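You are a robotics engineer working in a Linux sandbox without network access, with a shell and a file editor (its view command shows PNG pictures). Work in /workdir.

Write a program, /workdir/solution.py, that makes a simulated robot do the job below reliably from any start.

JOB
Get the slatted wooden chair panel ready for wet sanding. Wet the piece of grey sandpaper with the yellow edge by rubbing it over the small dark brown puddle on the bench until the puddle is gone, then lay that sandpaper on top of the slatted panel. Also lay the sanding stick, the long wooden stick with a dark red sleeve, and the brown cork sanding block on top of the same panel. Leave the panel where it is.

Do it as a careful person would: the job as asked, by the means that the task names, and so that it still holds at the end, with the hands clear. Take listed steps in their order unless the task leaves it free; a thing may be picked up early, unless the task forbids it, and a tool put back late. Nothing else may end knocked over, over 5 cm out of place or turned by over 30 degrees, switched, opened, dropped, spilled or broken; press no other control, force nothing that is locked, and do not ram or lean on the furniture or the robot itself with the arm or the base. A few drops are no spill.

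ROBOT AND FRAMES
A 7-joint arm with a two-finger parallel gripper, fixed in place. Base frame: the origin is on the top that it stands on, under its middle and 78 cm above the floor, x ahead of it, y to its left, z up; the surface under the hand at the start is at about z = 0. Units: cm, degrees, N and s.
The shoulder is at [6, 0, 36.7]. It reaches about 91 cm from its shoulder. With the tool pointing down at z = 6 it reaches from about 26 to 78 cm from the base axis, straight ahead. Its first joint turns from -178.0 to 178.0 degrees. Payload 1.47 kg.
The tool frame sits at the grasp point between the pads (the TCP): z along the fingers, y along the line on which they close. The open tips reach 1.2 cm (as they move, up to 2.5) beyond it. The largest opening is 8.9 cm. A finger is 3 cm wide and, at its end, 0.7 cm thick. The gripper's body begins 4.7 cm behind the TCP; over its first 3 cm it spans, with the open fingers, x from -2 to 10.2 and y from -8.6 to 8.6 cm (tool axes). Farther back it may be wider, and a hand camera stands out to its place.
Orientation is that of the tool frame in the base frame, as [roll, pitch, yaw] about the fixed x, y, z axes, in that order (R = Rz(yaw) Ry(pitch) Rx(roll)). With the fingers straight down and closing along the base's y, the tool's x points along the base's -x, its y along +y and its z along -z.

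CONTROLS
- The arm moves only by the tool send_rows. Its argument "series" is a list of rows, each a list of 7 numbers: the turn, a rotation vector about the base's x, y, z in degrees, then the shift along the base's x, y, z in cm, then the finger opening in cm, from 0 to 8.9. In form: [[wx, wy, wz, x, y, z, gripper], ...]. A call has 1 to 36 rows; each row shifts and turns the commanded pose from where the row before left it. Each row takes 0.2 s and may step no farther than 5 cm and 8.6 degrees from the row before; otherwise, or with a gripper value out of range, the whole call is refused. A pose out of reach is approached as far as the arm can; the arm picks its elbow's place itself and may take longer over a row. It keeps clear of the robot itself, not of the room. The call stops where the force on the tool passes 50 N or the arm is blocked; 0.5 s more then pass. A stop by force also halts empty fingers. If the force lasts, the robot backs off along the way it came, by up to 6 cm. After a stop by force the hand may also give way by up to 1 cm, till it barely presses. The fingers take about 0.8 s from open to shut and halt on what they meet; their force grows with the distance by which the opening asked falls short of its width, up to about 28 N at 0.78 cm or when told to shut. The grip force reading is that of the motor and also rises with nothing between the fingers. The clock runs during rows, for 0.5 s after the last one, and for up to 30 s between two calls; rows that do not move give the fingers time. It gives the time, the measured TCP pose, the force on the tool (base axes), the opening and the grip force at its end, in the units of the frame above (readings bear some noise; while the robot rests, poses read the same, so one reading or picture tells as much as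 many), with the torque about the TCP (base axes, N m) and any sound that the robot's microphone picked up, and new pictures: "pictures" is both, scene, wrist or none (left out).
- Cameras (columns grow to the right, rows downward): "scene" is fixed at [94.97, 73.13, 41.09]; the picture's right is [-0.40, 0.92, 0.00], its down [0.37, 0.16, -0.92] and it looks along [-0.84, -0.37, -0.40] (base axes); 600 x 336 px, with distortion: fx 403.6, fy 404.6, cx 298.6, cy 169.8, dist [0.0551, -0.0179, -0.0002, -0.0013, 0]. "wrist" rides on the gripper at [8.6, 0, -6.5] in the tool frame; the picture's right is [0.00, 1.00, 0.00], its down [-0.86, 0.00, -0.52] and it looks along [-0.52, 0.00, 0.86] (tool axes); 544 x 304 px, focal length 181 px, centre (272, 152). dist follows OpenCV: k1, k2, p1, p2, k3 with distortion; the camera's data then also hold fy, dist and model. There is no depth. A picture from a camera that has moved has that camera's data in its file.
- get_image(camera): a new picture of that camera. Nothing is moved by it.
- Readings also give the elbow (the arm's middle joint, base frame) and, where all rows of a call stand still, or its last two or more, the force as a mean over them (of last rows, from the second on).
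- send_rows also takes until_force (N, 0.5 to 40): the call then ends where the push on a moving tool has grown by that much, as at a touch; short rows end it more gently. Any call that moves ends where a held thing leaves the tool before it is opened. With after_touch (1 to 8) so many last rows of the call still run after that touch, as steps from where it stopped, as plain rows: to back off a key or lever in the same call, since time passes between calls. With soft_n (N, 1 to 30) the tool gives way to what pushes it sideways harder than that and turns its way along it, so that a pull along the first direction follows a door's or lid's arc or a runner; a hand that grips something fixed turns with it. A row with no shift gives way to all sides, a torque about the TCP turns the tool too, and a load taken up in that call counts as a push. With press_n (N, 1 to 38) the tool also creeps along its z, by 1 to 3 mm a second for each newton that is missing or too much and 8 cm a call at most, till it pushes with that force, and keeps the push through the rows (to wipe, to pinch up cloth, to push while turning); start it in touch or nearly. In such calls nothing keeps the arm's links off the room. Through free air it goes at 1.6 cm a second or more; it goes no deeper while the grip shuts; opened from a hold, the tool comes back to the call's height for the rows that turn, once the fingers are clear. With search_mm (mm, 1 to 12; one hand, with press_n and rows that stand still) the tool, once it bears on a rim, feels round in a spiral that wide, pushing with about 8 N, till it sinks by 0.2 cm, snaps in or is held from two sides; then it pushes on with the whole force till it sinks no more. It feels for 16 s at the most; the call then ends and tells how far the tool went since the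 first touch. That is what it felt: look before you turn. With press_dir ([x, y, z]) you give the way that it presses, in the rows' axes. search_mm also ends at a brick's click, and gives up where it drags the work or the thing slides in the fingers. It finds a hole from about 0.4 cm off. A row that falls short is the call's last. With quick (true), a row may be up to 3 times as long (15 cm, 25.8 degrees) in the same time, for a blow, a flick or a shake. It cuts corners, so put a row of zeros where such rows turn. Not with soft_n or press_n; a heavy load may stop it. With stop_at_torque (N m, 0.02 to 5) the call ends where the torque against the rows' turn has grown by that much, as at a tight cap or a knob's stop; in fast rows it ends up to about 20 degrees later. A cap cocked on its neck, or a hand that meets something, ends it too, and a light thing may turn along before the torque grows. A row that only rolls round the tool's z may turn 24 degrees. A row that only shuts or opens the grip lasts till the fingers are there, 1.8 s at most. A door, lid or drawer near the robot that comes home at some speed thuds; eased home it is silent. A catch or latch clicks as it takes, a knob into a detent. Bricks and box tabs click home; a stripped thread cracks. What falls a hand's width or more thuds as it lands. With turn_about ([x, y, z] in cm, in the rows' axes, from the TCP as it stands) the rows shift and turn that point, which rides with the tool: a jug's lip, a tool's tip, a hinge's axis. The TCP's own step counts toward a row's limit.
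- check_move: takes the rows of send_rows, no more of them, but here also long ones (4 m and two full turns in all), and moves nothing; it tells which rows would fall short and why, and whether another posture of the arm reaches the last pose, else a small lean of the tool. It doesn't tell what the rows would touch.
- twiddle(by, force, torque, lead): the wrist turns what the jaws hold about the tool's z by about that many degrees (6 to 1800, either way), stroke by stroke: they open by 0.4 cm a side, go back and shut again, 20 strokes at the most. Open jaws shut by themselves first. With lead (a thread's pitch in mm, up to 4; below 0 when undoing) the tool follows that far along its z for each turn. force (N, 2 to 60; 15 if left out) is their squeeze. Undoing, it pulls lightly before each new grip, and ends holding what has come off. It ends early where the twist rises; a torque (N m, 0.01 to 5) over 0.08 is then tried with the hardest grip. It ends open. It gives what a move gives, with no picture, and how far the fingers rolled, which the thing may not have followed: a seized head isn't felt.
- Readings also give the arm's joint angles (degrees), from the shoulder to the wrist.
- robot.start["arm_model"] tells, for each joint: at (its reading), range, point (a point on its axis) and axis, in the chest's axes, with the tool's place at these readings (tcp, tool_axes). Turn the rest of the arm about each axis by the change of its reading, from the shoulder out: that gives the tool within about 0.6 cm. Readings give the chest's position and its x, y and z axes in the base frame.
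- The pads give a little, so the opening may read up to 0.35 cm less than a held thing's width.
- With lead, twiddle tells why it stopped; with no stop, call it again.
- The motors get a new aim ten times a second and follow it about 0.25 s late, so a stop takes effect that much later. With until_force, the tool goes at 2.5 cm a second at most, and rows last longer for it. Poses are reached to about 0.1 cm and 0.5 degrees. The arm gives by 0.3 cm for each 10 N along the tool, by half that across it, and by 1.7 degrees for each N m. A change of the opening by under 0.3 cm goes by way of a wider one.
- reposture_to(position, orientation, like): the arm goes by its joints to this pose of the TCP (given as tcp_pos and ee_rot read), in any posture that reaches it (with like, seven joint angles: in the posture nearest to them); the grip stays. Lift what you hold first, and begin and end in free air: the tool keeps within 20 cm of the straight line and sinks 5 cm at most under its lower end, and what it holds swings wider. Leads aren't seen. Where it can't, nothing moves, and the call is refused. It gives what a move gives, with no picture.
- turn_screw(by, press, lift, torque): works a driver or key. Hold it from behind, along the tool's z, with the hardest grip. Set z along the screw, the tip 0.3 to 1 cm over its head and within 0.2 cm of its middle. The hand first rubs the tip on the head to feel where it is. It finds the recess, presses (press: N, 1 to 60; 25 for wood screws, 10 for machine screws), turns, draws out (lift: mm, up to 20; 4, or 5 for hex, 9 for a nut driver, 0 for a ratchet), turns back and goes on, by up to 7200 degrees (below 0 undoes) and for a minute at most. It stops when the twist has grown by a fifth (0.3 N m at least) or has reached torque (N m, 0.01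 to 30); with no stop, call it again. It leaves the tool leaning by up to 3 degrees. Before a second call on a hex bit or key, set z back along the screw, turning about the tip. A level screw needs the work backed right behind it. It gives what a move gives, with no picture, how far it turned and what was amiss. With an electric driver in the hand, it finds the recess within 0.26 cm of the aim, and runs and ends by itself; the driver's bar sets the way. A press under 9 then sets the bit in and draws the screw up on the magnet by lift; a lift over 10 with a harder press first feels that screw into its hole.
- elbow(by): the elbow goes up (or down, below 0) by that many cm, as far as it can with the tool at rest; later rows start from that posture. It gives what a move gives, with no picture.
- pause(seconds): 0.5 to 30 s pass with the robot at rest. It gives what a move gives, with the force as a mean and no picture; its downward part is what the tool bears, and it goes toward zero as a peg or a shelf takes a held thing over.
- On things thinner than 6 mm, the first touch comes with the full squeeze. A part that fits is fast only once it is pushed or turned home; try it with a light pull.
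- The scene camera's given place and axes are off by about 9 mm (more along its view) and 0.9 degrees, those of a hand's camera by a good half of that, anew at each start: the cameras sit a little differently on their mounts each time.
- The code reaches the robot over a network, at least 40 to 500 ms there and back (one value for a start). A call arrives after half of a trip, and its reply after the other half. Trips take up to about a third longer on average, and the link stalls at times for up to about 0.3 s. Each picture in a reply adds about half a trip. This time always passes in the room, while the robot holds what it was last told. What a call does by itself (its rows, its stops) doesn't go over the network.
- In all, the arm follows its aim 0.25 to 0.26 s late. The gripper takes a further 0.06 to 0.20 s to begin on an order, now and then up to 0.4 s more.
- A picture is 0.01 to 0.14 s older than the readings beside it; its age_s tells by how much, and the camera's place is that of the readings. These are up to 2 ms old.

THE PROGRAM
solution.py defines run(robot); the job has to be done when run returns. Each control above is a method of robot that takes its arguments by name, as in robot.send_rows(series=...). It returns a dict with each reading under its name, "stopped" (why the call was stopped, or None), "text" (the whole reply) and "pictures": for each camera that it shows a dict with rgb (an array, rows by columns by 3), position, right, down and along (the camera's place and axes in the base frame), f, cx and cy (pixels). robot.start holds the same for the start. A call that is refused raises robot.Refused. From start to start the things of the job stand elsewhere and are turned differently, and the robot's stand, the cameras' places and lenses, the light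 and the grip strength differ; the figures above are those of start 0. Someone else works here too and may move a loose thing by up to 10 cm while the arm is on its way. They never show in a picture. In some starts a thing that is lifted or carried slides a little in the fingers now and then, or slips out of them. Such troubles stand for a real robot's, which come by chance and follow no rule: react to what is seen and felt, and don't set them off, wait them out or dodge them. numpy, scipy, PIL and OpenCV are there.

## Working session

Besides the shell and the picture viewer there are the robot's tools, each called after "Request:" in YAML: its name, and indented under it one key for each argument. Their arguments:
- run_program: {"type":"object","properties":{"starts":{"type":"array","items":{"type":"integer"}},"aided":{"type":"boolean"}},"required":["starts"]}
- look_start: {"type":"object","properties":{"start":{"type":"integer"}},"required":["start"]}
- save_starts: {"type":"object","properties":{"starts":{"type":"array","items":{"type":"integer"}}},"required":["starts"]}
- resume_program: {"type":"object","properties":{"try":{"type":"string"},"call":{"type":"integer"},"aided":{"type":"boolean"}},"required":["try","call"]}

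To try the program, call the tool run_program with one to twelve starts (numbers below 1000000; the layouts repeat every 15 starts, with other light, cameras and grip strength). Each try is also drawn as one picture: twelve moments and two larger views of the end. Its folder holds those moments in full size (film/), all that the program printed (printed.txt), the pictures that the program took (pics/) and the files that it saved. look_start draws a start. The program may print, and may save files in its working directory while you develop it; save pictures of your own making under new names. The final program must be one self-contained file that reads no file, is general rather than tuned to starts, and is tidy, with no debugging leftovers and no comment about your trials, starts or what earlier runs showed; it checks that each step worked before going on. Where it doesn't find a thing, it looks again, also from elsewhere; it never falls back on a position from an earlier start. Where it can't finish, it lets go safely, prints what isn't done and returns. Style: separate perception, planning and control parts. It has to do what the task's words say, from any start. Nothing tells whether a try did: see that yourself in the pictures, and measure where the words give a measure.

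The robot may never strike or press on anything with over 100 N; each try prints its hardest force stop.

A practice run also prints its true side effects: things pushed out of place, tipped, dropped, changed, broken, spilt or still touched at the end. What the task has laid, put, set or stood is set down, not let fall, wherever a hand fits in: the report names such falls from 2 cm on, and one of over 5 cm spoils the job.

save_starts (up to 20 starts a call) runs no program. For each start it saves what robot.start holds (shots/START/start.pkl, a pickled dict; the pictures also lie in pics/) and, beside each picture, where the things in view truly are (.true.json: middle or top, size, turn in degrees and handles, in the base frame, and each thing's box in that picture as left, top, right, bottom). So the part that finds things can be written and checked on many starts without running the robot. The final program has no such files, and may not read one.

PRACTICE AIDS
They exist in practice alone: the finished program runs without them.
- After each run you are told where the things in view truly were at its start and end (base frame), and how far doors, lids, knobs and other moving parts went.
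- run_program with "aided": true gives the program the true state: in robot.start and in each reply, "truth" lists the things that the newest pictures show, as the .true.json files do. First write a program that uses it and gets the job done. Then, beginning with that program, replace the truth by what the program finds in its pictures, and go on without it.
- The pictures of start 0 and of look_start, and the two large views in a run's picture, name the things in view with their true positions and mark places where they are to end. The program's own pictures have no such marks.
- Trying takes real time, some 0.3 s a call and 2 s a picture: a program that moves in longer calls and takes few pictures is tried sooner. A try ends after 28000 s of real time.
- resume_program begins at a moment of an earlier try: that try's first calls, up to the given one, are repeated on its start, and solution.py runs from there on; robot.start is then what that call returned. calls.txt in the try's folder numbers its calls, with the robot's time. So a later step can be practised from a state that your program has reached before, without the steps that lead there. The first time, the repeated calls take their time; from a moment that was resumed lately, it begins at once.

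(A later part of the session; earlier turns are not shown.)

```bash
cd /workdir; cat src/c_percept.py
```

```text
# -------------------------------------------------------------------------------------------------- perception

PANEL_TOP = 2.7


def ramp(value, low, high):
    """0 at low, 1 at high, level beyond."""
    return np.clip((value - low) / (high - low), 0.0, 1.0)


def grid(centre, reach, cell, z):
    """A square of points on a level plane; rows run along y, columns along x."""
    ticks = np.arange(-round(reach / cell), round(reach / cell) + 1) * cell
    x, y = np.meshgrid(centre[0] + ticks, centre[1] + ticks)
    return np.dstack([x, y, np.full_like(x, z)])


class HandCamera:
    """What stays the same through a run: the error of the mount (turn, shift) and the bench's tint in its pictures."""

    def __init__(self):
        self.mount = np.zeros(6)
        self.bench_tint = np.array([0.22, -0.02])


class View:
    """One wrist picture, as brightness and two tints: warmth (red over blue) and magenta (both over green)."""

    def __init__(self, picture, camera, opening, with_sheet=False):
        self.picture, self.camera, self.opening, self.with_sheet = picture, camera, opening, with_sheet
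        rgb = np.log(cv2.GaussianBlur(picture["rgb"].astype(np.float32), (0, 0), 0.7) + 4)
        red, self.light, blue = cv2.split(rgb)
        self.tint = np.dstack([red - blue, red + blue - 2 * self.light])

    def frame(self, mount=None):
        mount = self.camera.mount if mount is None else mount
        axes = np.column_stack([self.picture[k] for k in ("right", "down", "along")])
        return self.picture["position"] + axes @ mount[3:], axes @ Rotation.from_rotvec(mount[:3], True).as_matrix()

    def pixels(self, points):
        origin, axes = self.frame()
        local = (points - origin) @ axes
        flat = local[..., :2] / np.maximum(local[..., 2:], 1e-3) * self.picture["f"]
        return np.clip(flat + [self.picture["cx"], self.picture["cy"]], -1e4, 1e4).astype(np.float32)

    def ground(self, pixels, z, mount=None):
        """Where the rays through these pixels meet the height z."""
        origin, axes = self.frame(mount)
        flat = (pixels - [self.picture["cx"], self.picture["cy"]]) / self.picture["f"]
        rays = np.concatenate([flat, np.ones_like(flat[..., :1])], -1) @ axes.T
        return origin + rays * ((z - origin[2]) / np.minimum(rays[..., 2], -1e-3))[..., None]

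    def clear(self):
        """1 where the picture shows the room, 0 where it shows the gripper or the sheet in it."""
        mask = np.ones(self.light.shape, np.float32)
        pitch = np.radians(CAMERA_PITCH)
        tool = np.array([[0, 1, 0], [-np.cos(pitch), 0, -np.sin(pitch)], [-np.sin(pitch), 0, np.cos(pitch)]])
        half, tip = self.opening / 2, tip_depth(self.opening)
        finger = [(x, half + y, tip - z) for x in (-1.7, 1.7) for y, z in ((-0.2, -0.2), (1.0, -0.2), (1.8, 6), (-0.2, 6))]
        knuckle = [(x, y, z) for x in (-1.7, 1.8) for y, z in ((half - 0.3, tip - 4.5), (half + 1.8, tip - 4.5),
                                                               (half / 2 + 4.5, -6), (0, -6))]
        sheet = [(x, y, tip + z) for x, y, z in ((7.5, 1.5, 0), (2, 5.2, 0), (-5, 5.2, 0), (7.5, 0, 0), (-5, 0, -2))]
        for part in (finger, knuckle, sheet) if self.with_sheet else (finger, knuckle):
            for side in (1, -1):
                local = (np.array(part) * [1, side, 1] - CAMERA_IN_TOOL) @ tool.T - self.camera.mount[3:]
                corners = local[:, :2] / local[:, 2:] * self.picture["f"] + [self.picture["cx"], self.picture["cy"]]
                cv2.fillConvexPoly(mask, cv2.convexHull(corners.astype(np.int32)), 0)
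        mask[-14:] = 0
        return mask

    def sample(self, image, points):
        pixels = self.pixels(points)
        return cv2.remap(image.astype(np.float32), pixels[..., 0], pixels[..., 1], cv2.INTER_LINEAR)

    def weight(self, points):
        """How well the view shows these points: 0 if hidden, more from close by."""
        distance = np.linalg.norm(points - self.frame()[0], axis=-1)
        return (self.sample(self.clear(), points) > 0.99) * (30.0 / distance) ** 4

    def cue(self, name):
        """For each pixel, from 0 to 1, how well it fits a material."""
        warmth, magenta = cv2.split(self.tint - self.camera.bench_tint.astype(np.float32))
        return CUES[name](warmth, magenta, self.light - np.percentile(self.light, 70))


CUES = {
    "varnish": lambda warmth, magenta, light: ramp(warmth, 0.25, 0.42) * ramp(magenta, 0.2, 0.1) * ramp(light, -1.2, -0.9),
    "cork": lambda warmth, magenta, light: ramp(warmth - magenta, 0.13, 0.26) * ramp(light, -1.2, -0.9),
    "sleeve": lambda warmth, magenta, light: ramp(magenta, 0.15, 0.35) * ramp(warmth, -0.2, -0.05),
    "olive": lambda warmth, magenta, light: ramp(magenta, -0.02, -0.10) * ramp(warmth, 0.35, 0.2),
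    "blue": lambda warmth, magenta, light: ramp(warmth, -0.14, -0.26) * ramp(light, -0.8, -0.5),
    "yellow": lambda warmth, magenta, light: ramp(magenta, -0.05, -0.14) * ramp(light, -0.3, -0.05),
    "puddle": lambda warmth, magenta, light: ramp(warmth, 0.7, 1.1) * ramp(light, -0.4, -0.7),
}


@dataclass(frozen=True)
class Shape:
    """A thing seen from above: patches (cue, weight, u from, u to, v from, v to) in its own axes, at a height."""
    height: float
    patches: tuple
    period: float
    least_score: float

    @property
    def reach(self):
        return max(np.hypot(max(-u0, u1), max(-v0, v1)) for _, _, u0, u1, v0, v1 in self.patches)

    def kernels(self, yaw, cell):
        points = grid((0, 0), self.reach + cell, cell, 0)
        u, v = points @ heading(yaw), points @ heading(yaw + 90)
        kernels = {}
        for cue, weight, u0, u1, v0, v1 in self.patches:
            cover = ramp(np.minimum(u - u0, u1 - u), -cell / 2, cell / 2) * ramp(np.minimum(v - v0, v1 - v), -cell / 2, cell / 2)
            kernels[cue] = kernels.get(cue, 0) + (weight * cover / cover.sum()).astype(np.float32)
        return kernels


@dataclass(frozen=True)
class Sighting:
    """A shape found with its middle at pos (z: what it rests on) and its u axis toward yaw."""
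    shape: Shape
    pos: np.ndarray
    yaw: float
    score: float

    def point(self, u, v=0.0):
        return self.pos + heading(self.yaw) * u + heading(self.yaw + 90) * v

    def local(self, points):
        return (points - self.pos) @ heading(self.yaw), (points - self.pos) @ heading(self.yaw + 90)

    def covers(self, points, half_length, half_width):
        u, v = self.local(points)
        return (np.abs(u) < half_length) & (np.abs(v) < half_width)


def framed(cue, weight, u0, u1, v0, v1, rim):
    """A patch of a material, with a rim all round where there is none."""
    return ((cue, weight, u0, u1, v0, v1),
            (cue, -weight * 0.3, u0, u1, v1, v1 + rim), (cue, -weight * 0.3, u0, u1, v0 - rim, v0),
            (cue, -weight * 0.2, u1, u1 + rim, v0, v1), (cue, -weight * 0.2, u0 - rim, u0, v0, v1))


PANEL = Shape(PANEL_TOP, tuple(
    [("varnish", 0.15, u - 4.2, u + 4.2, -10, 10) for u in (-19, -6.35, 6.35, 19)]
    + [("varnish", -0.14, u - 1.9, u + 1.9, -9.5, 9.5) for u in (-25.4, -12.7, 0, 12.7, 25.4)]
    + [("varnish", 0.2, -29, 29, v - 3.4, v + 3.4) for v in (-13.8, 13.8)]
    + [("varnish", -0.15, -29, 29, v - 1.5, v + 1.5) for v in (-18.7, 18.7)]), 180, 0.55)
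PAPER = Shape(0.3, framed("blue", 0.6, -5.1, 3.5, -3.7, 3.7, 1.5) + framed("yellow", 0.4, 3.6, 5.1, -3.6, 3.6, 1.5), 360, 0.4)
STICK = Shape(1.5, framed("sleeve", 0.7, 2.0, 17.0, -1.1, 1.1, 2.5) + framed("olive", 0.3, -18.3, 0.5, -1.2, 1.2, 1.5), 360, 0.4)
BLOCK = Shape(1.8, framed("cork", 1.0, -5.6, 5.6, -3.2, 3.2, 1.5), 180, 0.6)
PUDDLE = Shape(0.1, framed("puddle", 1.0, -1.7, 1.7, -1.7, 1.7, 3.0), 1, 0.3)


def top_view(views, cue, points):
    """A cue on a plane, merged over views, with the weight that each point has."""
    weights = [view.weight(points) for view in views]
    total = np.sum(weights, axis=0)
    merged = np.sum([w * view.sample(view.cue(cue), points) for w, view in zip(weights, views)], axis=0)
    return merged / np.maximum(total, 1e-9), total


def best_match(views, shape, centre, reach, cell, yaws, blind):
    points = grid(centre, reach + shape.reach + cell, cell, centre[2] + shape.height)
    maps = {}
    for cue in {patch[0] for patch in shape.patches}:
        values, weight = top_view(views, cue, points)
        maps[cue] = np.where(weight > 0, values * ~blind(points) if blind else values, 0.3).astype(np.float32)
    allowed = np.linalg.norm(points[..., :2] - centre[:2], axis=-1) <= reach
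    best = None
    for yaw in yaws:
        score = sum(cv2.filter2D(maps[cue], -1, kernel) for cue, kernel in shape.kernels(yaw, cell).items()) * allowed
        peak = np.unravel_index(score.argmax(), score.shape)
        if best is None or score[peak] > best.score:
            best = Sighting(shape, at_height(points[peak], centre[2]), float(yaw), float(score[peak]))
    return best


def find(views, shape, centre, reach, blind=None):
    """The best fit of a shape within reach of centre, resting at centre's height; blind(points) marks what to ignore."""
    turn = min(12.0, 70.0 / shape.reach)
    rough = best_match(views, shape, centre, reach, 0.5, np.arange(0, shape.period, turn), blind)
    yaws = rough.yaw + np.linspace(-turn, turn, 13) if shape.period > 1 else [0.0]
    fine = best_match(views, shape, rough.pos, 1.5, 0.15, yaws, blind)
    return fine if fine.score >= shape.least_score else None


def bench_tint(views):
    """The commonest tint among the bright, greyish spots within the arm's reach."""
    points = grid(SHOULDER, 80, 1.0, 0)
    within = np.linalg.norm(points[..., :2] - SHOULDER[:2], axis=-1) < 80
    tints = np.vstack([view.sample(view.tint, points)[
        within & (view.weight(points) > 0) & (view.sample(view.light, points) > np.median(view.light))] for view in views])
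    guess = np.array([0.24, -0.02])
    for window in (0.2, 0.12, 0.1, 0.1):
        guess = np.median(tints[np.linalg.norm(tints - guess, axis=1) < window], axis=0)
    return guess


def relief(view, points):
    """The fine pattern of a surface as seen from straight above."""
    light = view.sample(view.light, points)
    return cv2.GaussianBlur(light, (0, 0), 1.0) - cv2.GaussianBlur(light, (0, 0), 4.0)


def tie_points(first, second, panel):
    """Pixels of two views that show the same spot of the bench or the panel, with that spot's height."""
    cell, half, slack = 0.25, 14, 10
    ties = []
    for z in (0.0, PANEL_TOP):
        points = grid(panel.pos, 70, cell, z)
        usable = (first.weight(points) > 0.02) & (second.weight(points) > 0.02)
        usable &= panel.covers(points, 34, 21) if z else ~panel.covers(points, 32, 19)
        usable = ndimage.minimum_filter(usable, 2 * half + 5, mode="constant")
        a, b = relief(first, points), relief(second, points)
        for row, col in np.argwhere(usable[2 * half:-2 * half:half, 2 * half:-2 * half:half]) * half + 2 * half:
            wide = half + slack
            fit = cv2.matchTemplate(b[row - wide:row + wide + 1, col - wide:col + wide + 1],
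                                    a[row - half:row + half + 1, col - half:col + half + 1], cv2.TM_CCOEFF_NORMED)
            top = np.argwhere(fit > fit.max() - 0.1)
            if fit.max() > 0.7 and np.ptp(top, axis=0).max() <= 4 and 0 < top.min() and top.max() < 2 * slack:
                down, right = np.average(top, axis=0, weights=fit[tuple(top.T)] - fit.max() + 0.1) - slack
                spot = points[row, col]
                ties.append([*first.pixels(spot), *second.pixels(spot + [right * cell, down * cell, 0]), z])
    return np.array(ties).reshape(-1, 5)


def fit_mount(views, panel):
    """The turn and shift of the hand camera on its mount that make the views agree best."""
    pairs = [(a, b, tie_points(a, b, panel)) for k, a in enumerate(views) for b in views[:k]]

    def misfit(mount):
        apart = [(a.ground(t[:, :2], t[:, 4], mount) - b.ground(t[:, 2:4], t[:, 4], mount))[:, :2].ravel()
                 for a, b, t in pairs]
        return np.concatenate(apart + [mount * 0.3])

    return optimize.least_squares(misfit, np.zeros(6), loss="soft_l1", f_scale=0.1).x


def liquid_depth(before, views, site, hidden):
    """How much browner than bare bench each spot round site is.  before shows the bench with the untouched puddle."""
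    points = grid(site, 9.0, 0.15, 0.0)
    bare = before.sample(before.tint[..., 0], points)
    puddle = ndimage.binary_dilation(before.sample(before.cue("puddle"), points) > 0.3, iterations=3)
    bare = cv2.inpaint(np.clip(bare * 100 + 100, 0, 255).astype(np.uint8), puddle.astype(np.uint8), 8, cv2.INPAINT_TELEA)
    depth = np.zeros(bare.shape)
    for view in views:
        shown = (view.weight(points) > 0) & ~hidden(points) & (np.linalg.norm(points - at_height(site, 0), axis=-1) < 9)
        browner = view.sample(view.tint[..., 0], points) - bare / 100.0
        browner = cv2.GaussianBlur(browner - np.median(browner[shown]), (0, 0), 1.0)
        depth = np.maximum(depth, (browner - 0.2) * shown)
    return points, depth
```

```bash
cd /workdir; cat src/d_plan.py src/e_control.py
```

```text
# ---------------------------------------------------------------------------------------------------- planning

ARM_SPAN, WRIST_TO_TCP, WRIST_OFFSET = 64.9, 24.7, 7.6
PINCH_OPENING, LOOSE_OPENING = 4.5, 1.0


@dataclass(frozen=True)
class Item:
    """A thing to be laid on the panel, at spot (u away from the robot, v toward the side that it comes from)."""
    name: str
    shape: Shape
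    length: float
    width: float
    spot: tuple


SANDPAPER = Item("sandpaper", PAPER, 10.4, 7.6, (6.35, -8.5))
SANDING_STICK = Item("sanding stick", STICK, 36.6, 2.8, (0.0, 2.0))
SANDING_BLOCK = Item("sanding block", BLOCK, 11.0, 6.2, (-6.35, 10.0))


def in_reach(pose, margin=1.0):
    z = pose.axes[:, 2]
    flange = pose.pos - WRIST_TO_TCP * z - SHOULDER
    along = flange @ z
    return np.hypot(along, np.linalg.norm(flange - along * z) - WRIST_OFFSET) < ARM_SPAN - margin


def survey_pose(direction, distance=42.0):
    return Pose(polar(direction, distance, 38.0), direction, heading(direction) * CAMERA_PITCH)


def view_pose(point, height=30.0, aside=0.0):
    """A pose that shows point from above, a little over the middle of the picture and so clear of the fingers."""
    direction = bearing(point) + np.degrees(aside / radius(point))
    tilt = float(np.clip((radius(point) - 34) * 1.5, 0, CAMERA_PITCH))
    distance = min(radius(point) + height * np.tan(np.radians(CAMERA_PITCH - tilt - 8)), 76.0)
    pose = Pose(polar(direction, distance, height), direction, heading(direction) * tilt)
    return pose.moved(-pose.axes @ CAMERA_IN_TOOL)


def plan_pinch(sheet, attempt):
    """Fingertips on the sheet just short of its middle, leaning outward as far as the reach demands."""
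    direction = bearing(sheet.pos)
    for inward in (1.5, 2.5, 3.5):
        point = sheet.pos - heading(direction) * (inward - 0.7 * (attempt % 2))
        for tilt in range(15, 41):
            pose = tips_at(point, direction, heading(direction) * tilt, PINCH_OPENING + 0.5 * min(attempt, 2))
            if in_reach(pose):
                return pose
    return None


def clearance(point, obstacles):
    """Distance from a point to the nearest of some boxes (sighting, length, width)."""
    gaps = [np.linalg.norm(np.maximum(np.abs(seen.local(point)) - np.array([length, width]) / 2, 0))
            for seen, length, width in obstacles]
    return min(gaps, default=np.inf)


def plan_grasps(item, seen, obstacles):
    """Grasps across the item, best first: near its middle, upright, and with room for both fingers."""
    yaw = bearing(seen.pos) + wrap(seen.yaw - bearing(seen.pos), 180)
    rated = []
    for along in np.arange(-3.0, 3.1, 1.0):
        middle = seen.pos + heading(yaw) * along
        room = min(clearance(middle + heading(yaw) * x + heading(yaw + 90) * side * (item.width / 2 + 1.2), obstacles)
                   for x in (-1.5, 1.5) for side in (-1, 1))
        for tilt in (0, 10, 20, 30):
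            pose = tips_at(middle + UP * 0.4, yaw, heading(yaw) * tilt, item.width)
            if in_reach(pose) and in_reach(pose.moved(UP * 8)):
                rated.append((abs(along) * 0.2 + tilt * 0.04 - min(room, 1.2) * 2, pose))
    return [pose for _, pose in sorted(rated, key=lambda pair: pair[0])]


def facing_frame(panel, source):
    """The panel with its u axis pointing away from the robot, and the sign of v on the side where source lies."""
    panel = replace(panel, yaw=bearing(panel.pos) + wrap(panel.yaw - bearing(panel.pos), 180))
    return panel, 1.0 if panel.local(source)[1] > 0 else -1.0


def turned_to(grasp, pivot, target, turn):
    """The pose that carries pivot, which rides with the tool at grasp, to target and turns it about the vertical."""
    spin = Rotation.from_euler("z", turn, degrees=True).as_matrix()
    return Pose(target + spin @ (grasp.pos - pivot), grasp.yaw + turn, spin @ grasp.lean)


def plan_set_down(grasp, seen, target, direction):
    """The pose that lays the grasped thing at target along direction, by the smaller turn that the wrist allows."""
    turn = wrap(direction - seen.yaw, 180)
    options = [turned_to(grasp, seen.pos, target, t) for t in (turn, turn - 180 * np.sign(turn))]
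    return min(options, key=lambda pose: abs(pose.twist) > 120)


def rub_strokes(start, size):
    """To and fro across the spot under start, in three lanes."""
    ahead, left = heading(start.yaw), heading(start.yaw + 90)
    corners = [(0, 1), (0, -1), (-0.6, -1), (-0.6, 1), (0.6, 1), (0.6, -1), (0, -1), (0, 0)]
    return [start.moved((ahead * a + left * b) * size) for a, b in corners]


def free_side(site, yaw, obstacles):
    """The level direction across the tool in which the sheet can be slid off site with the most room."""
    return max((heading(yaw + 90), heading(yaw - 90)), key=lambda side: clearance(site + side * 10, obstacles))


# ----------------------------------------------------------------------------------------------------- control

ROW_SHIFT, ROW_TURN, ROWS_PER_CALL = 4.8, 8.2, 36


def blend(a, b, t, around):
    """The pose at share t of the way, on a line or round the first joint; the last joint never passes its stop."""
    pos = a.pos + t * (b.pos - a.pos)
    if around:
        pos = polar(bearing(a.pos) + t * wrap(bearing(b.pos) - bearing(a.pos)),
                    radius(a.pos) + t * (radius(b.pos) - radius(a.pos)), pos[2])
    return Pose(pos, bearing(pos) + a.twist + t * (b.twist - a.twist), a.lean + t * (b.lean - a.lean))


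def steps_between(a, b, step, around=False):
    """Turns and shifts, one pair a row, that lead from pose a to pose b."""
    count = max(1, int(np.ceil(np.linalg.norm(b.pos - a.pos) / step)))
    while True:
        poses = [blend(a, b, k / count, around) for k in range(count + 1)]
        turns = [Rotation.from_matrix(q.axes @ p.axes.T).as_rotvec(degrees=True) for p, q in zip(poses, poses[1:])]
        shifts = np.diff([p.pos for p in poses], axis=0)
        if (np.linalg.norm(turns, axis=1).max() <= ROW_TURN * min(1.0, 0.3 + step / ROW_SHIFT)
                and np.linalg.norm(shifts, axis=1).max() <= ROW_SHIFT):
            return np.hstack([turns, shifts]).tolist()
        count += 1


class Arm:
    """Keeps the commanded pose and turns goals into rows.  Moves return False if something stopped them."""

    def __init__(self, robot):
        self.robot = robot
        self.reply = robot.start
        self.aim = Pose.from_reading(self.reply)
        self.opening = WIDE_OPEN

    @property
    def width(self):
        return self.reply["width"]

    @property
    def tips(self):
        return self.aim.pos + tip_offset(self.aim, self.width)

    def _send(self, rows, goal, **options):
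        for first in range(0, len(rows), ROWS_PER_CALL):
            self.reply = self.robot.send_rows(series=rows[first:first + ROWS_PER_CALL], **options)
            if self.reply["stopped"]:
                break
        reached = Pose.from_reading(self.reply)
        on_course = not self.reply["stopped"] and np.linalg.norm(reached.pos - goal.pos) < 1.0
        self.aim = goal if on_course and "press_n" not in options else reached
        return on_course

    def follow(self, goals, step=4.0, around=False, settle=0, **options):
        steps = [s for a, b in zip([self.aim] + goals, goals) for s in steps_between(a, b, step, around)]
        return self._send([s + [self.opening] for s in steps + [[0.0] * 6] * settle], goals[-1], **options)

    def move(self, goal, **options):
        return self.follow([goal], **options)

    def grip(self, openings, **options):
        """Passes through these openings, one a row, with the tool at rest."""
        self.opening = float(openings[-1])
        return self._send([[0.0] * 6 + [float(o)] for o in openings], self.aim, **options)

    def squeeze(self, **options):
        """Shuts the fingers and waits until they have come to rest."""
        for _ in range(6):
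            before = self.width
            self.grip([0.0] * 3, **options)
            if self.reply["grip_force"] > 12 and abs(self.width - before) < 0.1:
                break

    def touch_down(self, depth, force, step=0.3):
        """Sinks by up to depth; tells whether the tool met something."""
        self.move(self.aim.moved(-UP * depth), step=step, until_force=force)
        return bool(self.reply["stopped"])

    def pause(self, seconds):
        self.reply = self.robot.pause(seconds=seconds)

    def reposture(self, goal):
        """Goes to a pose with the arm in its upright plane and the last joint near the middle of its range."""
        self.reply = self.robot.reposture_to(
            position=goal.pos.tolist(), orientation=Rotation.from_matrix(goal.axes).as_euler("xyz", True).tolist(),
            like=[bearing(goal.pos), -30, 0, 145, 0, 25, 0])
        self.aim = Pose.from_reading(self.reply)
```

```bash
cd /workdir; cat src/f_job.py; cat dev/hook.py; cat tmp/opt.py
```

```text
# --------------------------------------------------------------------------------------------------------- job

ITEMS = (SANDPAPER, SANDING_STICK, SANDING_BLOCK)
SHEET_CARRY = 6.5
CARRY_LIFT = 1.8


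class Unfinished(Exception):
    """A step cannot be done."""


class Slipped(Exception):
    """The thing has left the fingers."""


class Job:
    def __init__(self, robot):
        self.arm = Arm(robot)
        self.camera = HandCamera()
        self.first_view = View(robot.start["pictures"]["wrist"], self.camera, WIDE_OPEN)
        self.panel = self.puddle = self.bare_view = None
        self.side = 1.0
        self.seen = {}
        self.open_steps = ["wipe up the puddle"] + [f"lay the {item.name} on the panel" for item in ITEMS]

    # Looking

    def picture(self, with_sheet=False):
        return View(self.arm.reply["pictures"]["wrist"], self.camera, self.arm.width, with_sheet)

    def look(self, pose):
        """Takes the empty hand to pose, rising first if it is low, and takes a picture there."""
        arm = self.arm
        rise = [arm.aim.level(11.0)] if arm.aim.pos[2] < 9.0 else []
        arm.follow(rise + [pose], around=True, settle=1)
        arm.grip([arm.opening], pictures="wrist")
        return self.picture()

    def on_panel(self, points):
        return self.panel.covers(points, 31.5, 17.7)

    def obstacles(self, but):
        things = [(seen, item.length, item.width) for item, seen in self.seen.items() if item is not but]
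        return things + [(self.panel, 62.2, 34.5)]

    def sweep(self, again=False):
        self.arm.opening = WIDE_OPEN
        poses = [survey_pose(d, 52.0) for d in range(105, -106, -35)] if again else map(survey_pose, range(-50, 91, 35))
        return [self.look(pose) for pose in poses]

    def survey(self):
        self.arm.reposture(survey_pose(float(np.clip(bearing(self.arm.aim.pos), -50, 90))))
        views = []
        for again in (False, True):
            views += self.sweep(again)
            self.camera.bench_tint = bench_tint(views)
            self.panel = find(views, PANEL, at_height(SHOULDER, 0), 75)
            if self.panel:
                break
        else:
            raise Unfinished("the panel was not found")
        self.camera.mount = fit_mount(views + [self.first_view], self.panel)
        self.panel = find(views, PANEL, self.panel.pos, 3) or self.panel
        for item in ITEMS:
            seen = find(views, item.shape, at_height(SHOULDER, 0), 92, self.on_panel)
            if seen:
                self.seen[item] = seen

    def search(self, item, views, centre, reach):
        return find(views, item.shape, at_height(centre, 0), reach, self.on_panel)

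    def locate(self, item):
        """Where the item is now, from a view straight above it; looks from elsewhere if it is not where it was."""
        self.arm.opening = WIDE_OPEN
        guess = self.seen[item].pos if item in self.seen else None
        for height, aside in ((28, 0), (36, -8), (30, 8), (28, 0), (34, 0)):
            if guess is None:
                rough = self.search(item, self.sweep(again=True), SHOULDER, 92)
                if not rough:
                    continue
                guess = rough.pos
            seen = self.search(item, [self.look(view_pose(guess, height, aside))], guess, 18)
            if seen and gap(seen.pos, guess) < 5:
                self.seen[item] = seen
                return seen
            guess = seen.pos if seen else None if aside > 0 else guess
        raise Unfinished(f"the {item.name} was not found")

    def still_there(self, item, pose):
        """A last look from just over the item."""
        seen = self.seen[item]
        now = find([self.look(pose)], seen.shape, seen.pos, 4)
        print("last look", item.name, now and (np.round(seen.local(now.pos), 2), round(now.yaw - seen.yaw), round(now.score, 2)))
        if now is None:
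            return False
        along, across = seen.local(now.pos)
        return abs(along) < 2.0 and abs(across) < 0.8 and abs(wrap(now.yaw - seen.yaw, 180)) < 12

    def find_puddle(self):
        """The puddle shines from some sides, so the view in which it is darkest is kept."""
        sheet = self.locate(SANDPAPER)
        guess, reach = sheet.pos, 30
        for height, aside in ((30, 0), (24, 0), (24, -7), (24, 7), (40, 15), (40, -15)):
            view = self.look(view_pose(guess, height, aside))
            seen = find([view], PUDDLE, guess, reach, self.on_panel)
            if seen and reach < 30 and (self.puddle is None or seen.score > self.puddle.score):
                self.puddle, self.bare_view = seen, view
                if seen.score > 0.75:
                    break
            if seen:
                guess, reach = at_height(seen.pos, 0), 6
        if self.puddle is None:
            raise Unfinished("the puddle was not found")

    # Sandpaper

    def holds(self, item):
        return self.arm.width > (0.05 if item is SANDPAPER else 0.9)

    def carry(self, item, goals, **options):
        done = self.arm.follow(goals, **options)
        if not self.holds(item) or (not done and not self.firm_again(item)):
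            raise Slipped
        return done

    def firm_again(self, item):
        self.arm.squeeze()
        return self.holds(item)

    def pinch_sheet(self):
        arm = self.arm
        for attempt in range(6):
            sheet = self.locate(SANDPAPER)
            pinch = plan_pinch(sheet, attempt)
            if pinch is None:
                raise Unfinished("the sandpaper is out of reach")
            arm.opening = PINCH_OPENING + 0.5 * min(attempt, 2)
            if not self.still_there(SANDPAPER, pinch.moved(UP * 7 - heading(pinch.yaw) * 4)):
                continue
            arm.move(pinch.moved(UP * 2))
            if not arm.touch_down(3.0, 3):
                continue
            press = dict(press_n=7 + 2 * min(attempt, 3), press_dir=[0, 0, -1])
            arm.grip([arm.opening] * 2 + list(np.arange(arm.opening - 1, 0, -1)), **press)
            arm.squeeze(**press)
            arm.move(arm.aim.moved(UP * 3 - heading(pinch.yaw) * 1.5), step=1.5)
            if self.holds(SANDPAPER):
                return pinch
        raise Unfinished("the sandpaper could not be picked up")

    def lower_sheet(self, pinch, point):
        """Sets the pinched sheet down on point, as flat as it lay when it was taken."""
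        arm = self.arm
        yaw = bearing(point)
        down = tips_at(point, yaw, heading(yaw) * np.linalg.norm(pinch.lean), 0)
        self.carry(SANDPAPER, [down.level(arm.aim.pos[2]), down.moved(UP * 1.5)], step=3.0, around=True)
        arm.touch_down(2.2, 1.5)
        if not self.firm_again(SANDPAPER):
            raise Slipped

    def soak(self, side):
        """Slow strokes with the fold loose between the fingers: a squeezed sheet takes up less."""
        arm = self.arm
        start = arm.aim.moved(UP * 0.3)
        arm.grip([LOOSE_OPENING] * 2)
        arm.move(start)
        arm.pause(3)
        arm.follow([start.moved(side * 3), start.moved(-side * 4), start], step=0.35)
        arm.pause(3)
        arm.move(start.moved(side * 8.5), step=0.35)
        arm.move(arm.aim.moved(-UP * 0.15))
        arm.squeeze()

    def wipe_puddle(self, pinch):
        arm, site = self.arm, self.puddle.pos
        side = free_side(site, bearing(site), self.obstacles(SANDPAPER))

        def hidden(points):
            return np.zeros(points.shape[:-1], bool)

        whole = liquid_depth(self.bare_view, [self.bare_view], site, hidden)[1].sum()
        target, least = site, 1.0
        for round_ in range(4):
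            self.lower_sheet(pinch, target)
            if round_ == 0 and RUB:
                self.carry(SANDPAPER, rub_strokes(arm.aim, 2.5), step=0.8, press_n=2, press_dir=[0, 0, -1])
            self.soak(side)
            lifted = arm.aim.moved(UP * 5)
            beside = lifted.moved(at_height(site - arm.tips, 0) + side * 11 - heading(lifted.yaw) * 2)
            self.carry(SANDPAPER, [lifted, beside], step=2.0, settle=1, pictures="both")
            points, depth = liquid_depth(self.bare_view, [self.picture(with_sheet=True)], site, hidden)
            left = depth.sum() / whole
            print("left", round(left, 3), "width", arm.width)
            if round_ >= 1 and (left < 0.03 or left > least - 0.01):
                break
            least = min(least, left)
            patch = ndimage.gaussian_filter(depth, 10)
            target = points[np.unravel_index(patch.argmax(), patch.shape)]
        if left < 0.25:
            self.open_steps.remove("wipe up the puddle")

    def lay_sheet(self, pinch):
        arm = self.arm
        self.carry(SANDPAPER, [arm.aim.moved(UP * (SHEET_CARRY - arm.tips[2]))])
        self.lower_sheet(pinch, self.spot(SANDPAPER))
        arm.grip([1.0, 2.0, 3.0, 4.0, 4.0])
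        arm.move(arm.aim.moved(UP * 5), step=1.0)

    # Stick and block

    def spot(self, item):
        return at_height(self.panel.point(item.spot[0], item.spot[1] * self.side), PANEL_TOP)

    def pick(self, item):
        arm = self.arm
        blocked = 0
        for _ in range(7):
            seen = self.locate(item)
            grasps = plan_grasps(item, seen, self.obstacles(item))
            if not grasps:
                raise Unfinished(f"the {item.name} is out of reach")
            grasp = grasps[blocked % len(grasps)]
            arm.opening = item.width + 1.8
            if not self.still_there(item, grasp.moved(UP * 9)):
                continue
            arm.move(grasp.moved(UP * 3.5))
            if arm.touch_down(3.5, 5, step=0.5):
                blocked += 1
                continue
            arm.squeeze()
            print(item.name, "width", arm.width, arm.reply["grip_force"])
            if self.holds(item):
                return grasp
            arm.grip([item.width + 1.8] * 2)
        raise Unfinished(f"the {item.name} could not be picked up")

    def lay(self, item, grasp):
        arm = self.arm
        down = plan_set_down(grasp, self.seen[item], self.spot(item), self.panel.yaw)
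        height = down.pos[2] + CARRY_LIFT
        self.carry(item, [grasp.level(height)], step=1.5)
        print("lifted", arm.reply["contact_force"], arm.reply["moment"])
        self.carry(item, [down.level(height)], step=2.5)
        touched = arm.touch_down(CARRY_LIFT + 1.0, 5)
        print("set down", touched, arm.aim.pos[2] - down.pos[2], arm.width)
        if not self.holds(item):
            raise Slipped
        arm.grip([arm.width + 0.5, item.width + 1.6, item.width + 1.6])
        arm.move(arm.aim.moved(UP * 5), step=1.5)

    # The whole job

    def do(self):
        self.survey()
        self.find_puddle()
        self.panel, self.side = facing_frame(self.panel, self.puddle.pos)
        for item in ITEMS:
            for _ in range(5):
                try:
                    if item is SANDPAPER:
                        pinch = self.pinch_sheet()
                        if "wipe up the puddle" in self.open_steps:
                            self.wipe_puddle(pinch)
                        self.lay_sheet(pinch)
                    else:
                        self.lay(item, self.pick(item))
                except Slipped:
                    print("slipped", item.name, self.arm.reply["text"])
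                    self.seen[item] = replace(self.seen[item], pos=at_height(self.arm.tips, 0))
                    continue
                self.seen[item] = replace(self.seen[item], pos=self.spot(item), yaw=self.panel.yaw)
                self.arm.opening = WIDE_OPEN
                self.look(view_pose(self.spot(item), 28))
                self.open_steps.remove(f"lay the {item.name} on the panel")
                break
        self.look(view_pose(self.puddle.pos, 24))
        self.look(view_pose(self.panel.pos, 45))


def run(robot):
    job = Job(robot)
    try:
        job.do()
    except Unfinished as trouble:
        print("Stopped:", trouble)
    print("Not done: " + "; ".join(job.open_steps) if job.open_steps else "Done.")


import pickle, traceback
_run = run
class _Spy:
    def __init__(s, robot):
        s._r = robot; s.start = robot.start; s.Refused = robot.Refused; s.n = 0; s.log = open('log.txt', 'w'); s.shots = []
    def __getattr__(s, name):
        f = getattr(s._r, name)
        def call(**k):
            r = f(**k); s.n += 1
            who = [fr.name for fr in traceback.extract_stack() if fr.name not in ('call', '_send', 'follow', 'run', 'do', '<module>')][-3:]
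            T = ' '.join('%s%s%s' % (t['name'][-5:], t['centre'], ('y%d t%d' % (t['yaw'], t['tilt'])) if 'yaw' in t else '') for t in r.get('truth', []) if t['name'] in ('grey sandpaper', 'sanding stick', 'sanding block')) if r.get('pictures') else ''
            s.log.write('%d t%s %s p%s F%s w%s g%s %s %s %s\n' % (s.n, r.get('time_s'), '/'.join(who), r.get('tcp_pos'), r.get('contact_force'), r.get('width'), r.get('grip_force'), str(r.get('stopped') or '')[:90], r.get('sound', ''), T)); s.log.flush()
            if r.get('pictures'): s.shots.append((s.n, who, r['pictures'], r.get('width'), r.get('truth'), r.get('tcp_pos')))
            return r
        return call
def run(robot):
    spy = _Spy(robot); init = Job.__init__; jobs = []
    def spy_init(self, r): init(self, r); jobs.append(self)
    Job.__init__ = spy_init
    try: _run(spy)
    finally:
        Job.__init__ = init; j = jobs[0]
        pickle.dump(dict(shots=spy.shots, start=robot.start['pictures'], mount=j.camera.mount, tint=j.camera.bench_tint,
                         panel=j.panel and (j.panel.pos, j.panel.yaw), puddle=j.puddle and j.puddle.pos, bare=j.bare_view and j.bare_view.picture), open('dump.pkl', 'wb'))
RUB=True
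```

```bash
cd /workdir; ls runs/016_start8 runs/016_start8/pics | head -100; cat runs/016_start8/printed.txt; tail -25 runs/016_start8/log.txt | cut -c1-330; cat dev/mont.py dev/ortho.py dev/t1.py dev/data.py
```

```text
runs/016_start8:
calls.txt
dump.pkl
film
film.png
log.txt
pics
printed.txt
solution.py

runs/016_start8/pics:
000_scene.json
000_scene.png
000_wrist.json
000_wrist.png
004_wrist.json
004_wrist.png
006_wrist.json
006_wrist.png
009_wrist.json
009_wrist.png
011_wrist.json
011_wrist.png
014_wrist.json
014_wrist.png
017_wrist.json
017_wrist.png
019_wrist.json
019_wrist.png
021_wrist.json
021_wrist.png
024_wrist.json
024_wrist.png
026_wrist.json
026_wrist.png
074_scene.json
074_scene.png
074_wrist.json
074_wrist.png
102_scene.json
102_scene.png
102_wrist.json
102_wrist.png
117_wrist.json
117_wrist.png
119_wrist.json
119_wrist.png
121_wrist.json
121_wrist.png
134_wrist.json
134_wrist.png
136_wrist.json
136_wrist.png
138_wrist.json
138_wrist.png
141_wrist.json
141_wrist.png
143_wrist.json
143_wrist.png
145_wrist.json
145_wrist.png
148_wrist.json
148_wrist.png
150_wrist.json
150_wrist.png
152_wrist.json
152_wrist.png
155_wrist.json
155_wrist.png
157_wrist.json
157_wrist.png
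159_wrist.json
159_wrist.png
161_wrist.json
161_wrist.png
163_wrist.json
163_wrist.png
166_wrist.json
166_wrist.png
168_wrist.json
168_wrist.png
170_wrist.json
170_wrist.png
172_wrist.json
172_wrist.png
174_wrist.json
174_wrist.png
177_wrist.json
177_wrist.png
179_wrist.json
179_wrist.png
181_wrist.json
181_wrist.png
184_wrist.json
184_wrist.png
186_wrist.json
186_wrist.png
188_wrist.json
188_wrist.png
190_wrist.json
last look sandpaper (array([0., 0.]), 0, 0.81)
left 0.028 width 0.3
left 0.037 width 0.22
last look sanding stick (array([-0.65, -0.07]), 0, 0.56)
sanding stick width 2.83 27.8
lifted [-0.3, -0.9, -0.8] [-0.05, 0.05, -0.01]
set down True -0.0272255750516619 2.83
Stopped: the sanding block was not found
Not done: lay the sanding block on the panel
153 t324.7 sweep/look/grip p[-5.31, 50.75, 37.94] F[0.6, 0.4, 0.8] w8.89 g0.0   paper[21.4, 54.6, 3.9] stick[23.2, 41.2, 4.1]y47 t0 block[24.5, 8.0, 1.5]y-94 t0
154 t325.8 locate/sweep/look p[-5.32, 50.75, 37.94] F[0.8, -0.5, 0.1] w8.89 g0.1   
155 t326.9 sweep/look/grip p[-5.32, 50.75, 37.94] F[0.1, -0.7, 0.4] w8.89 g0.1   paper[21.4, 54.6, 3.9] stick[23.2, 41.2, 4.1]y47 t0 block[24.5, 8.0, 1.5]y-94 t0
156 t327.9 locate/sweep/look p[-5.31, 50.75, 37.94] F[-0.5, 0.3, 0.0] w8.89 g0.1   
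157 t328.8 sweep/look/grip p[-5.32, 50.75, 37.94] F[0.0, 0.3, 0.2] w8.89 g0.2   paper[21.4, 54.6, 3.9] stick[23.2, 41.2, 4.1]y47 t0 block[24.5, 8.0, 1.5]y-94 t0
158 t329.8 locate/sweep/look p[-5.32, 50.75, 37.94] F[-0.1, 0.2, -0.5] w8.89 g0.0   
159 t330.7 sweep/look/grip p[-5.31, 50.75, 37.94] F[-0.5, -0.3, 0.4] w8.89 g0.0   paper[21.4, 54.6, 3.9] stick[23.2, 41.2, 4.1]y47 t0 block[24.5, 8.0, 1.5]y-94 t0
160 t331.7 locate/sweep/look p[-5.32, 50.75, 37.94] F[0.1, -0.1, -0.5] w8.89 g0.0   
161 t332.6 sweep/look/grip p[-5.31, 50.75, 37.94] F[0.4, 1.5, -0.3] w8.89 g0.0   paper[21.4, 54.6, 3.9] stick[23.2, 41.2, 4.1]y47 t0 block[24.5, 8.0, 1.5]y-94 t0
162 t339.5 locate/sweep/look p[-7.21, -49.85, 37.77] F[0.5, -0.7, -0.1] w8.89 g0.1   
163 t340.4 sweep/look/grip p[-7.22, -49.86, 37.77] F[0.1, -0.4, -0.2] w8.89 g0.0   paper[21.4, 54.6, 3.9] stick[23.2, 41.2, 4.1]y47 t0 block[24.5, 8.0, 1.5]y-94 t0
164 t348.1 locate/sweep/look p[-9.97, 49.45, 37.78] F[-0.2, 0.7, 0.8] w8.89 g0.1   
165 t349.0 sweep/look/grip p[-10.0, 49.44, 37.77] F[0.0, 1.0, 0.0] w8.89 g0.1   paper[21.4, 54.6, 3.9] stick[23.2, 41.2, 4.1]y47 t0 block[24.5, 8.0, 1.5]y-94 t0
166 t350.2 locate/sweep/look p[-5.17, 50.71, 37.81] F[0.7, -1.0, 0.2] w8.89 g0.0   
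167 t351.1 sweep/look/grip p[-5.19, 50.7, 37.8] F[1.0, 0.6, 0.1] w8.89 g0.1   paper[21.4, 54.6, 3.9] stick[23.2, 41.2, 4.1]y47 t0 block[24.5, 8.0, 1.5]y-94 t0
168 t352.2 locate/sweep/look p[-5.19, 50.7, 37.8] F[-1.5, 0.0, 0.2] w8.89 g0.0   
169 t353.1 sweep/look/grip p[-5.19, 50.7, 37.8] F[0.0, 0.1, 0.0] w8.89 g0.1   paper[21.4, 54.6, 3.9] stick[23.2, 41.2, 4.1]y47 t0 block[24.5, 8.0, 1.5]y-94 t0
170 t354.1 locate/sweep/look p[-5.19, 50.7, 37.8] F[-0.4, 0.2, 0.7] w8.89 g0.0   
171 t355.1 sweep/look/grip p[-5.19, 50.7, 37.8] F[-0.4, 0.4, -0.5] w8.89 g0.1   paper[21.4, 54.6, 3.9] stick[23.2, 41.2, 4.1]y47 t0 block[24.5, 8.0, 1.5]y-94 t0
172 t356.1 locate/sweep/look p[-5.19, 50.7, 37.8] F[0.5, -0.5, -0.4] w8.89 g0.2   
173 t357.0 sweep/look/grip p[-5.19, 50.7, 37.8] F[0.0, 0.0, -0.7] w8.89 g0.1   paper[21.4, 54.6, 3.9] stick[23.2, 41.2, 4.1]y47 t0 block[24.5, 8.0, 1.5]y-94 t0
174 t358.0 locate/sweep/look p[-5.19, 50.7, 37.8] F[0.1, 0.2, 0.6] w8.89 g0.1   
175 t358.9 sweep/look/grip p[-5.19, 50.7, 37.8] F[-0.3, 0.3, -1.0] w8.89 g0.0   paper[21.4, 54.6, 3.9] stick[23.2, 41.2, 4.1]y47 t0 block[24.5, 8.0, 1.5]y-94 t0
176 t365.9 locate/sweep/look p[-7.46, -50.38, 38.06] F[0.5, -0.4, -0.5] w8.89 g0.0   
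177 t366.8 sweep/look/grip p[-7.49, -50.38, 38.07] F[-0.9, 0.2, -0.5] w8.89 g0.0   paper[21.4, 54.6, 3.9] stick[23.2, 41.2, 4.1]y47 t0 block[24.5, 8.0, 1.5]y-94 t0
import sys,cv2,numpy as np,glob
out,cols,scale=sys.argv[1],int(sys.argv[2]),float(sys.argv[3])
fs=sys.argv[4:]
ims=[]
for f in fs:
    im=cv2.imread(f); im=cv2.resize(im,None,fx=scale,fy=scale,interpolation=cv2.INTER_CUBIC if scale>1 else cv2.INTER_AREA)
    p=f.split('/'); cv2.putText(im,(p[-3] if len(p)>2 else '')+' '+p[-1][:-4],(4,14),0,0.45,(0,255,255),1); ims.append(im)
H=max(i.shape[0] for i in ims); W=max(i.shape[1] for i in ims)
rows=(len(ims)+cols-1)//cols
M=np.zeros((rows*H,cols*W,3),np.uint8)
for k,im in enumerate(ims): M[k//cols*H:k//cols*H+im.shape[0],k%cols*W:k%cols*W+im.shape[1]]=im
cv2.imwrite(out,M)
import numpy as np, cv2, json, sys
def load(f):
    p=json.load(open(f[:-4]+'.json')); p={k:(np.array(v) if isinstance(v,list) else v) for k,v in p.items()}
    p['rgb']=cv2.imread(f)[:,:,::-1].copy(); return p
def proj(p,X):
    d=X-p['position']; z=d@p['along']; x=d@p['right']/z; y=d@p['down']/z
    if 'dist' in p:
        k1,k2,p1,p2,k3=p['dist']; r=x*x+y*y; g=1+k1*r+k2*r*r+k3*r**3
        x,y=x*g+2*p1*x*y+p2*(r+2*x*x),y*g+p1*(r+2*y*y)+2*p2*x*y
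    return np.stack([np.where(z>0,p['cx']+p['f']*x,-9),p['cy']+p.get('fy',p['f'])*y],-1)
def ortho(p,c,half,res,z=0):
    g=np.arange(-half,half,res); X,Y=np.meshgrid(c[0]+g,c[1]-g)
    uv=proj(p,np.stack([X,Y,np.full_like(X,z)],-1)).astype(np.float32)
    return cv2.remap(p['rgb'],uv[...,0],uv[...,1],cv2.INTER_CUBIC)
if __name__=='__main__':
    out,cols,x,y,half,res=sys.argv[1],int(sys.argv[2]),*map(float,sys.argv[3:7])
    ims=[]
    for f in sys.argv[7:]:
        im=ortho(load(f),(x,y),half,res)[:,:,::-1].copy(); q=f.split('/'); cv2.putText(im,q[-3]+' '+q[-1][:-4],(4,14),0,0.45,(0,0,255),1); ims.append(im)
    while len(ims)%cols: ims.append(ims[0]*0)
    cv2.imwrite(out,np.vstack([np.hstack(ims[i:i+cols]) for i in range(0,len(ims),cols)]))
import sys,time; sys.path.insert(0,'/workdir/dev')
from data import *
exec(''.join(open('/workdir/src/'+f).read() for f in ['a_head.py','b_geom.py','c_percept.py']))
def err(s,t,per=180):
    if s is None: return '   NONE            '
    return '%.2f(%+.1f %+.1f %+3.0f)'%(s.score,*(s.pos[:2]-t['centre'][:2]),wrap(s.yaw-t.get('yaw',s.yaw),per))
ims=[]
for n,shots,T,st in sets(sys.argv[1] if len(sys.argv)>1 else '/workdir/runs/014_*'):
    t0=time.time()
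    cam=HandCamera(); V=[View(s[1],cam,8.9) for s in shots]; S=V[:3]
    cam.bench_tint=bench_tint(S); c=at_height(SHOULDER,0)
    P=find(S,PANEL,c,75)
    cam.mount=fit_mount(S+[View(st['wrist'],cam,8.9)],P); P=find(S,PANEL,P.pos,3)
    onp=lambda p:P.covers(p,31.5,17.7)
    r=[find(S,sh,c,92,onp) for sh in (PAPER,STICK,BLOCK)]
    pud=find(V[3:4],PUDDLE,r[0].pos,25,onp)
    r2=[find([v],sh,x.pos,12,onp) if x else None for v,sh,x in zip(V[3:],(PAPER,STICK,BLOCK),r)]
    N=['grey sandpaper','sanding stick','sanding block']
    print('%2d'%n,cam.bench_tint.round(2),err(P,T['slatted chair panel']),*[err(x,T[k]) for x,k in zip(r,N)],'|',*[err(x,T[k]) for x,k in zip(r2,N)],'%.2f'%pud.score if pud else None,'%.0fs'%(time.time()-t0))
    print('      ',cam.mount.round(2))
    ims.append(V[5].picture['rgb'][:,:,::-1]*(0.5+0.5*V[5].clear()[...,None]))
cv2.imwrite('/workdir/tmp/a.png',np.vstack([np.hstack(ims[i:i+3]) for i in range(0,6,3)]))
import pickle,glob,re,sys,numpy as np
def sets(pat='/workdir/runs/014_*'):
    for d in sorted(glob.glob(pat),key=lambda d:int(re.findall(r'start(\d+)',d)[0])):
        shots,T,st=pickle.load(open(d+'/shots.pkl','rb'))
        yield int(re.findall(r'start(\d+)',d)[0]),shots,T,st
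```

```bash
cd /workdir; sed -n 128,153p runs/016_start8/log.txt | cut -c1-260; sed -n 128,150p runs/016_start8/calls.txt | cut -c1-260;  P=runs/016_start8/pics; python3 dev/mont.py tmp/a.png 3 1 $P/004_wrist.png $P/006_wrist.png $P/009_wrist.png $P/011_wrist.png $P/014_wrist.png $P/134_wrist.png $P/136_wrist.png $P/138_wrist.png $P/141_wrist.png
```

```text
128 t274.9 locate/sweep/look p[-3.92, 50.94, 38.43] F[0.2, 0.7, -0.5] w8.89 g0.0   
129 t275.8 sweep/look/grip p[-3.92, 50.94, 38.43] F[0.5, 0.5, 0.3] w8.89 g0.0   paper[21.4, 54.6, 3.9] stick[23.2, 41.2, 4.1]y47 t0 block[24.5, 8.0, 1.5]y-94 t0
130 t276.8 locate/sweep/look p[-3.92, 50.94, 38.43] F[0.2, -0.1, 0.8] w8.89 g0.0   
131 t277.7 sweep/look/grip p[-3.92, 50.94, 38.43] F[0.1, 0.4, 0.3] w8.89 g0.0   paper[21.4, 54.6, 3.9] stick[23.2, 41.2, 4.1]y47 t0 block[24.5, 8.0, 1.5]y-94 t0
132 t278.8 locate/sweep/look p[-3.92, 50.94, 38.43] F[0.0, 1.0, 1.2] w8.89 g0.1   
133 t279.7 sweep/look/grip p[-3.92, 50.94, 38.43] F[-0.3, 1.3, 0.0] w8.89 g0.1   paper[21.4, 54.6, 3.9] stick[23.2, 41.2, 4.1]y47 t0 block[24.5, 8.0, 1.5]y-94 t0
134 t286.7 locate/sweep/look p[-7.5, -50.34, 38.05] F[-0.7, -0.6, 1.2] w8.89 g0.0   
135 t287.6 sweep/look/grip p[-7.52, -50.34, 38.03] F[0.1, -0.6, 0.0] w8.89 g0.1   paper[21.4, 54.6, 3.9] stick[23.2, 41.2, 4.1]y47 t0 block[24.5, 8.0, 1.5]y-94 t0
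136 t295.5 locate/sweep/look p[-11.5, 48.71, 38.09] F[-0.1, 0.0, -0.3] w8.89 g0.1   
137 t296.4 sweep/look/grip p[-11.55, 48.69, 38.09] F[0.0, -0.7, 0.5] w8.89 g0.1   paper[21.4, 54.6, 3.9] stick[23.2, 41.2, 4.1]y47 t0 block[24.5, 8.0, 1.5]y-94 t0
138 t297.6 locate/sweep/look p[-4.78, 50.7, 38.08] F[-0.4, 0.4, 0.2] w8.89 g0.0   
139 t298.5 sweep/look/grip p[-4.81, 50.7, 38.07] F[0.3, 0.4, 0.1] w8.89 g0.1   paper[21.4, 54.6, 3.9] stick[23.2, 41.2, 4.1]y47 t0 block[24.5, 8.0, 1.5]y-94 t0
140 t299.6 locate/sweep/look p[-4.81, 50.7, 38.07] F[-0.3, 0.2, 0.2] w8.89 g0.0   
141 t300.5 sweep/look/grip p[-4.81, 50.7, 38.07] F[0.3, -0.3, -0.6] w8.89 g0.0   paper[21.4, 54.6, 3.9] stick[23.2, 41.2, 4.1]y47 t0 block[24.5, 8.0, 1.5]y-94 t0
142 t301.5 locate/sweep/look p[-4.81, 50.7, 38.07] F[0.1, -0.5, 0.3] w8.89 g0.2   
143 t302.4 sweep/look/grip p[-4.81, 50.7, 38.07] F[-0.4, 0.6, 0.7] w8.89 g0.0   paper[21.4, 54.6, 3.9] stick[23.2, 41.2, 4.1]y47 t0 block[24.5, 8.0, 1.5]y-94 t0
144 t303.4 locate/sweep/look p[-4.81, 50.7, 38.07] F[-0.2, 0.2, -0.4] w8.89 g0.1   
145 t304.3 sweep/look/grip p[-4.81, 50.7, 38.07] F[-0.5, -0.3, 0.0] w8.89 g0.0   paper[21.4, 54.6, 3.9] stick[23.2, 41.2, 4.1]y47 t0 block[24.5, 8.0, 1.5]y-94 t0
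146 t305.4 locate/sweep/look p[-4.81, 50.7, 38.07] F[-0.2, 0.4, 0.4] w8.89 g0.1   
147 t306.3 sweep/look/grip p[-4.81, 50.7, 38.07] F[0.8, 0.3, 0.1] w8.89 g0.1   paper[21.4, 54.6, 3.9] stick[23.2, 41.2, 4.1]y47 t0 block[24.5, 8.0, 1.5]y-94 t0
148 t313.3 locate/sweep/look p[-7.29, -50.11, 38.06] F[0.4, 0.1, 0.9] w8.89 g0.0   
149 t314.2 sweep/look/grip p[-7.32, -50.11, 38.06] F[0.0, -0.4, 0.5] w8.89 g0.0   paper[21.4, 54.6, 3.9] stick[23.2, 41.2, 4.1]y47 t0 block[24.5, 8.0, 1.5]y-94 t0
150 t321.6 locate/sweep/look p[-9.81, 49.64, 38.0] F[0.4, -0.1, 0.6] w8.89 g0.2   
151 t322.5 sweep/look/grip p[-9.84, 49.62, 38.0] F[-0.5, -0.8, 0.2] w8.89 g0.1   paper[21.4, 54.6, 3.9] stick[23.2, 41.2, 4.1]y47 t0 block[24.5, 8.0, 1.5]y-94 t0
152 t323.8 locate/sweep/look p[-5.3, 50.76, 37.94] F[0.5, 1.1, -0.5] w8.89 g0.1   
153 t324.7 sweep/look/grip p[-5.31, 50.75, 37.94] F[0.6, 0.4, 0.8] w8.89 g0.0   paper[21.4, 54.6, 3.9] stick[23.2, 41.2, 4.1]y47 t0 block[24.5, 8.0, 1.5]y-94 t0
128 274.9 s send_rows
129 275.8 s send_rows
130 276.8 s send_rows
131 277.7 s send_rows
132 278.8 s send_rows
133 279.7 s send_rows
134 286.7 s send_rows
135 287.6 s send_rows
136 295.5 s send_rows
137 296.4 s send_rows
138 297.6 s send_rows
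139 298.5 s send_rows
140 299.6 s send_rows
141 300.5 s send_rows
142 301.5 s send_rows
143 302.4 s send_rows
144 303.4 s send_rows
145 304.3 s send_rows
146 305.4 s send_rows
147 306.3 s send_rows
148 313.3 s send_rows
149 314.2 s send_rows
150 321.6 s send_rows
```

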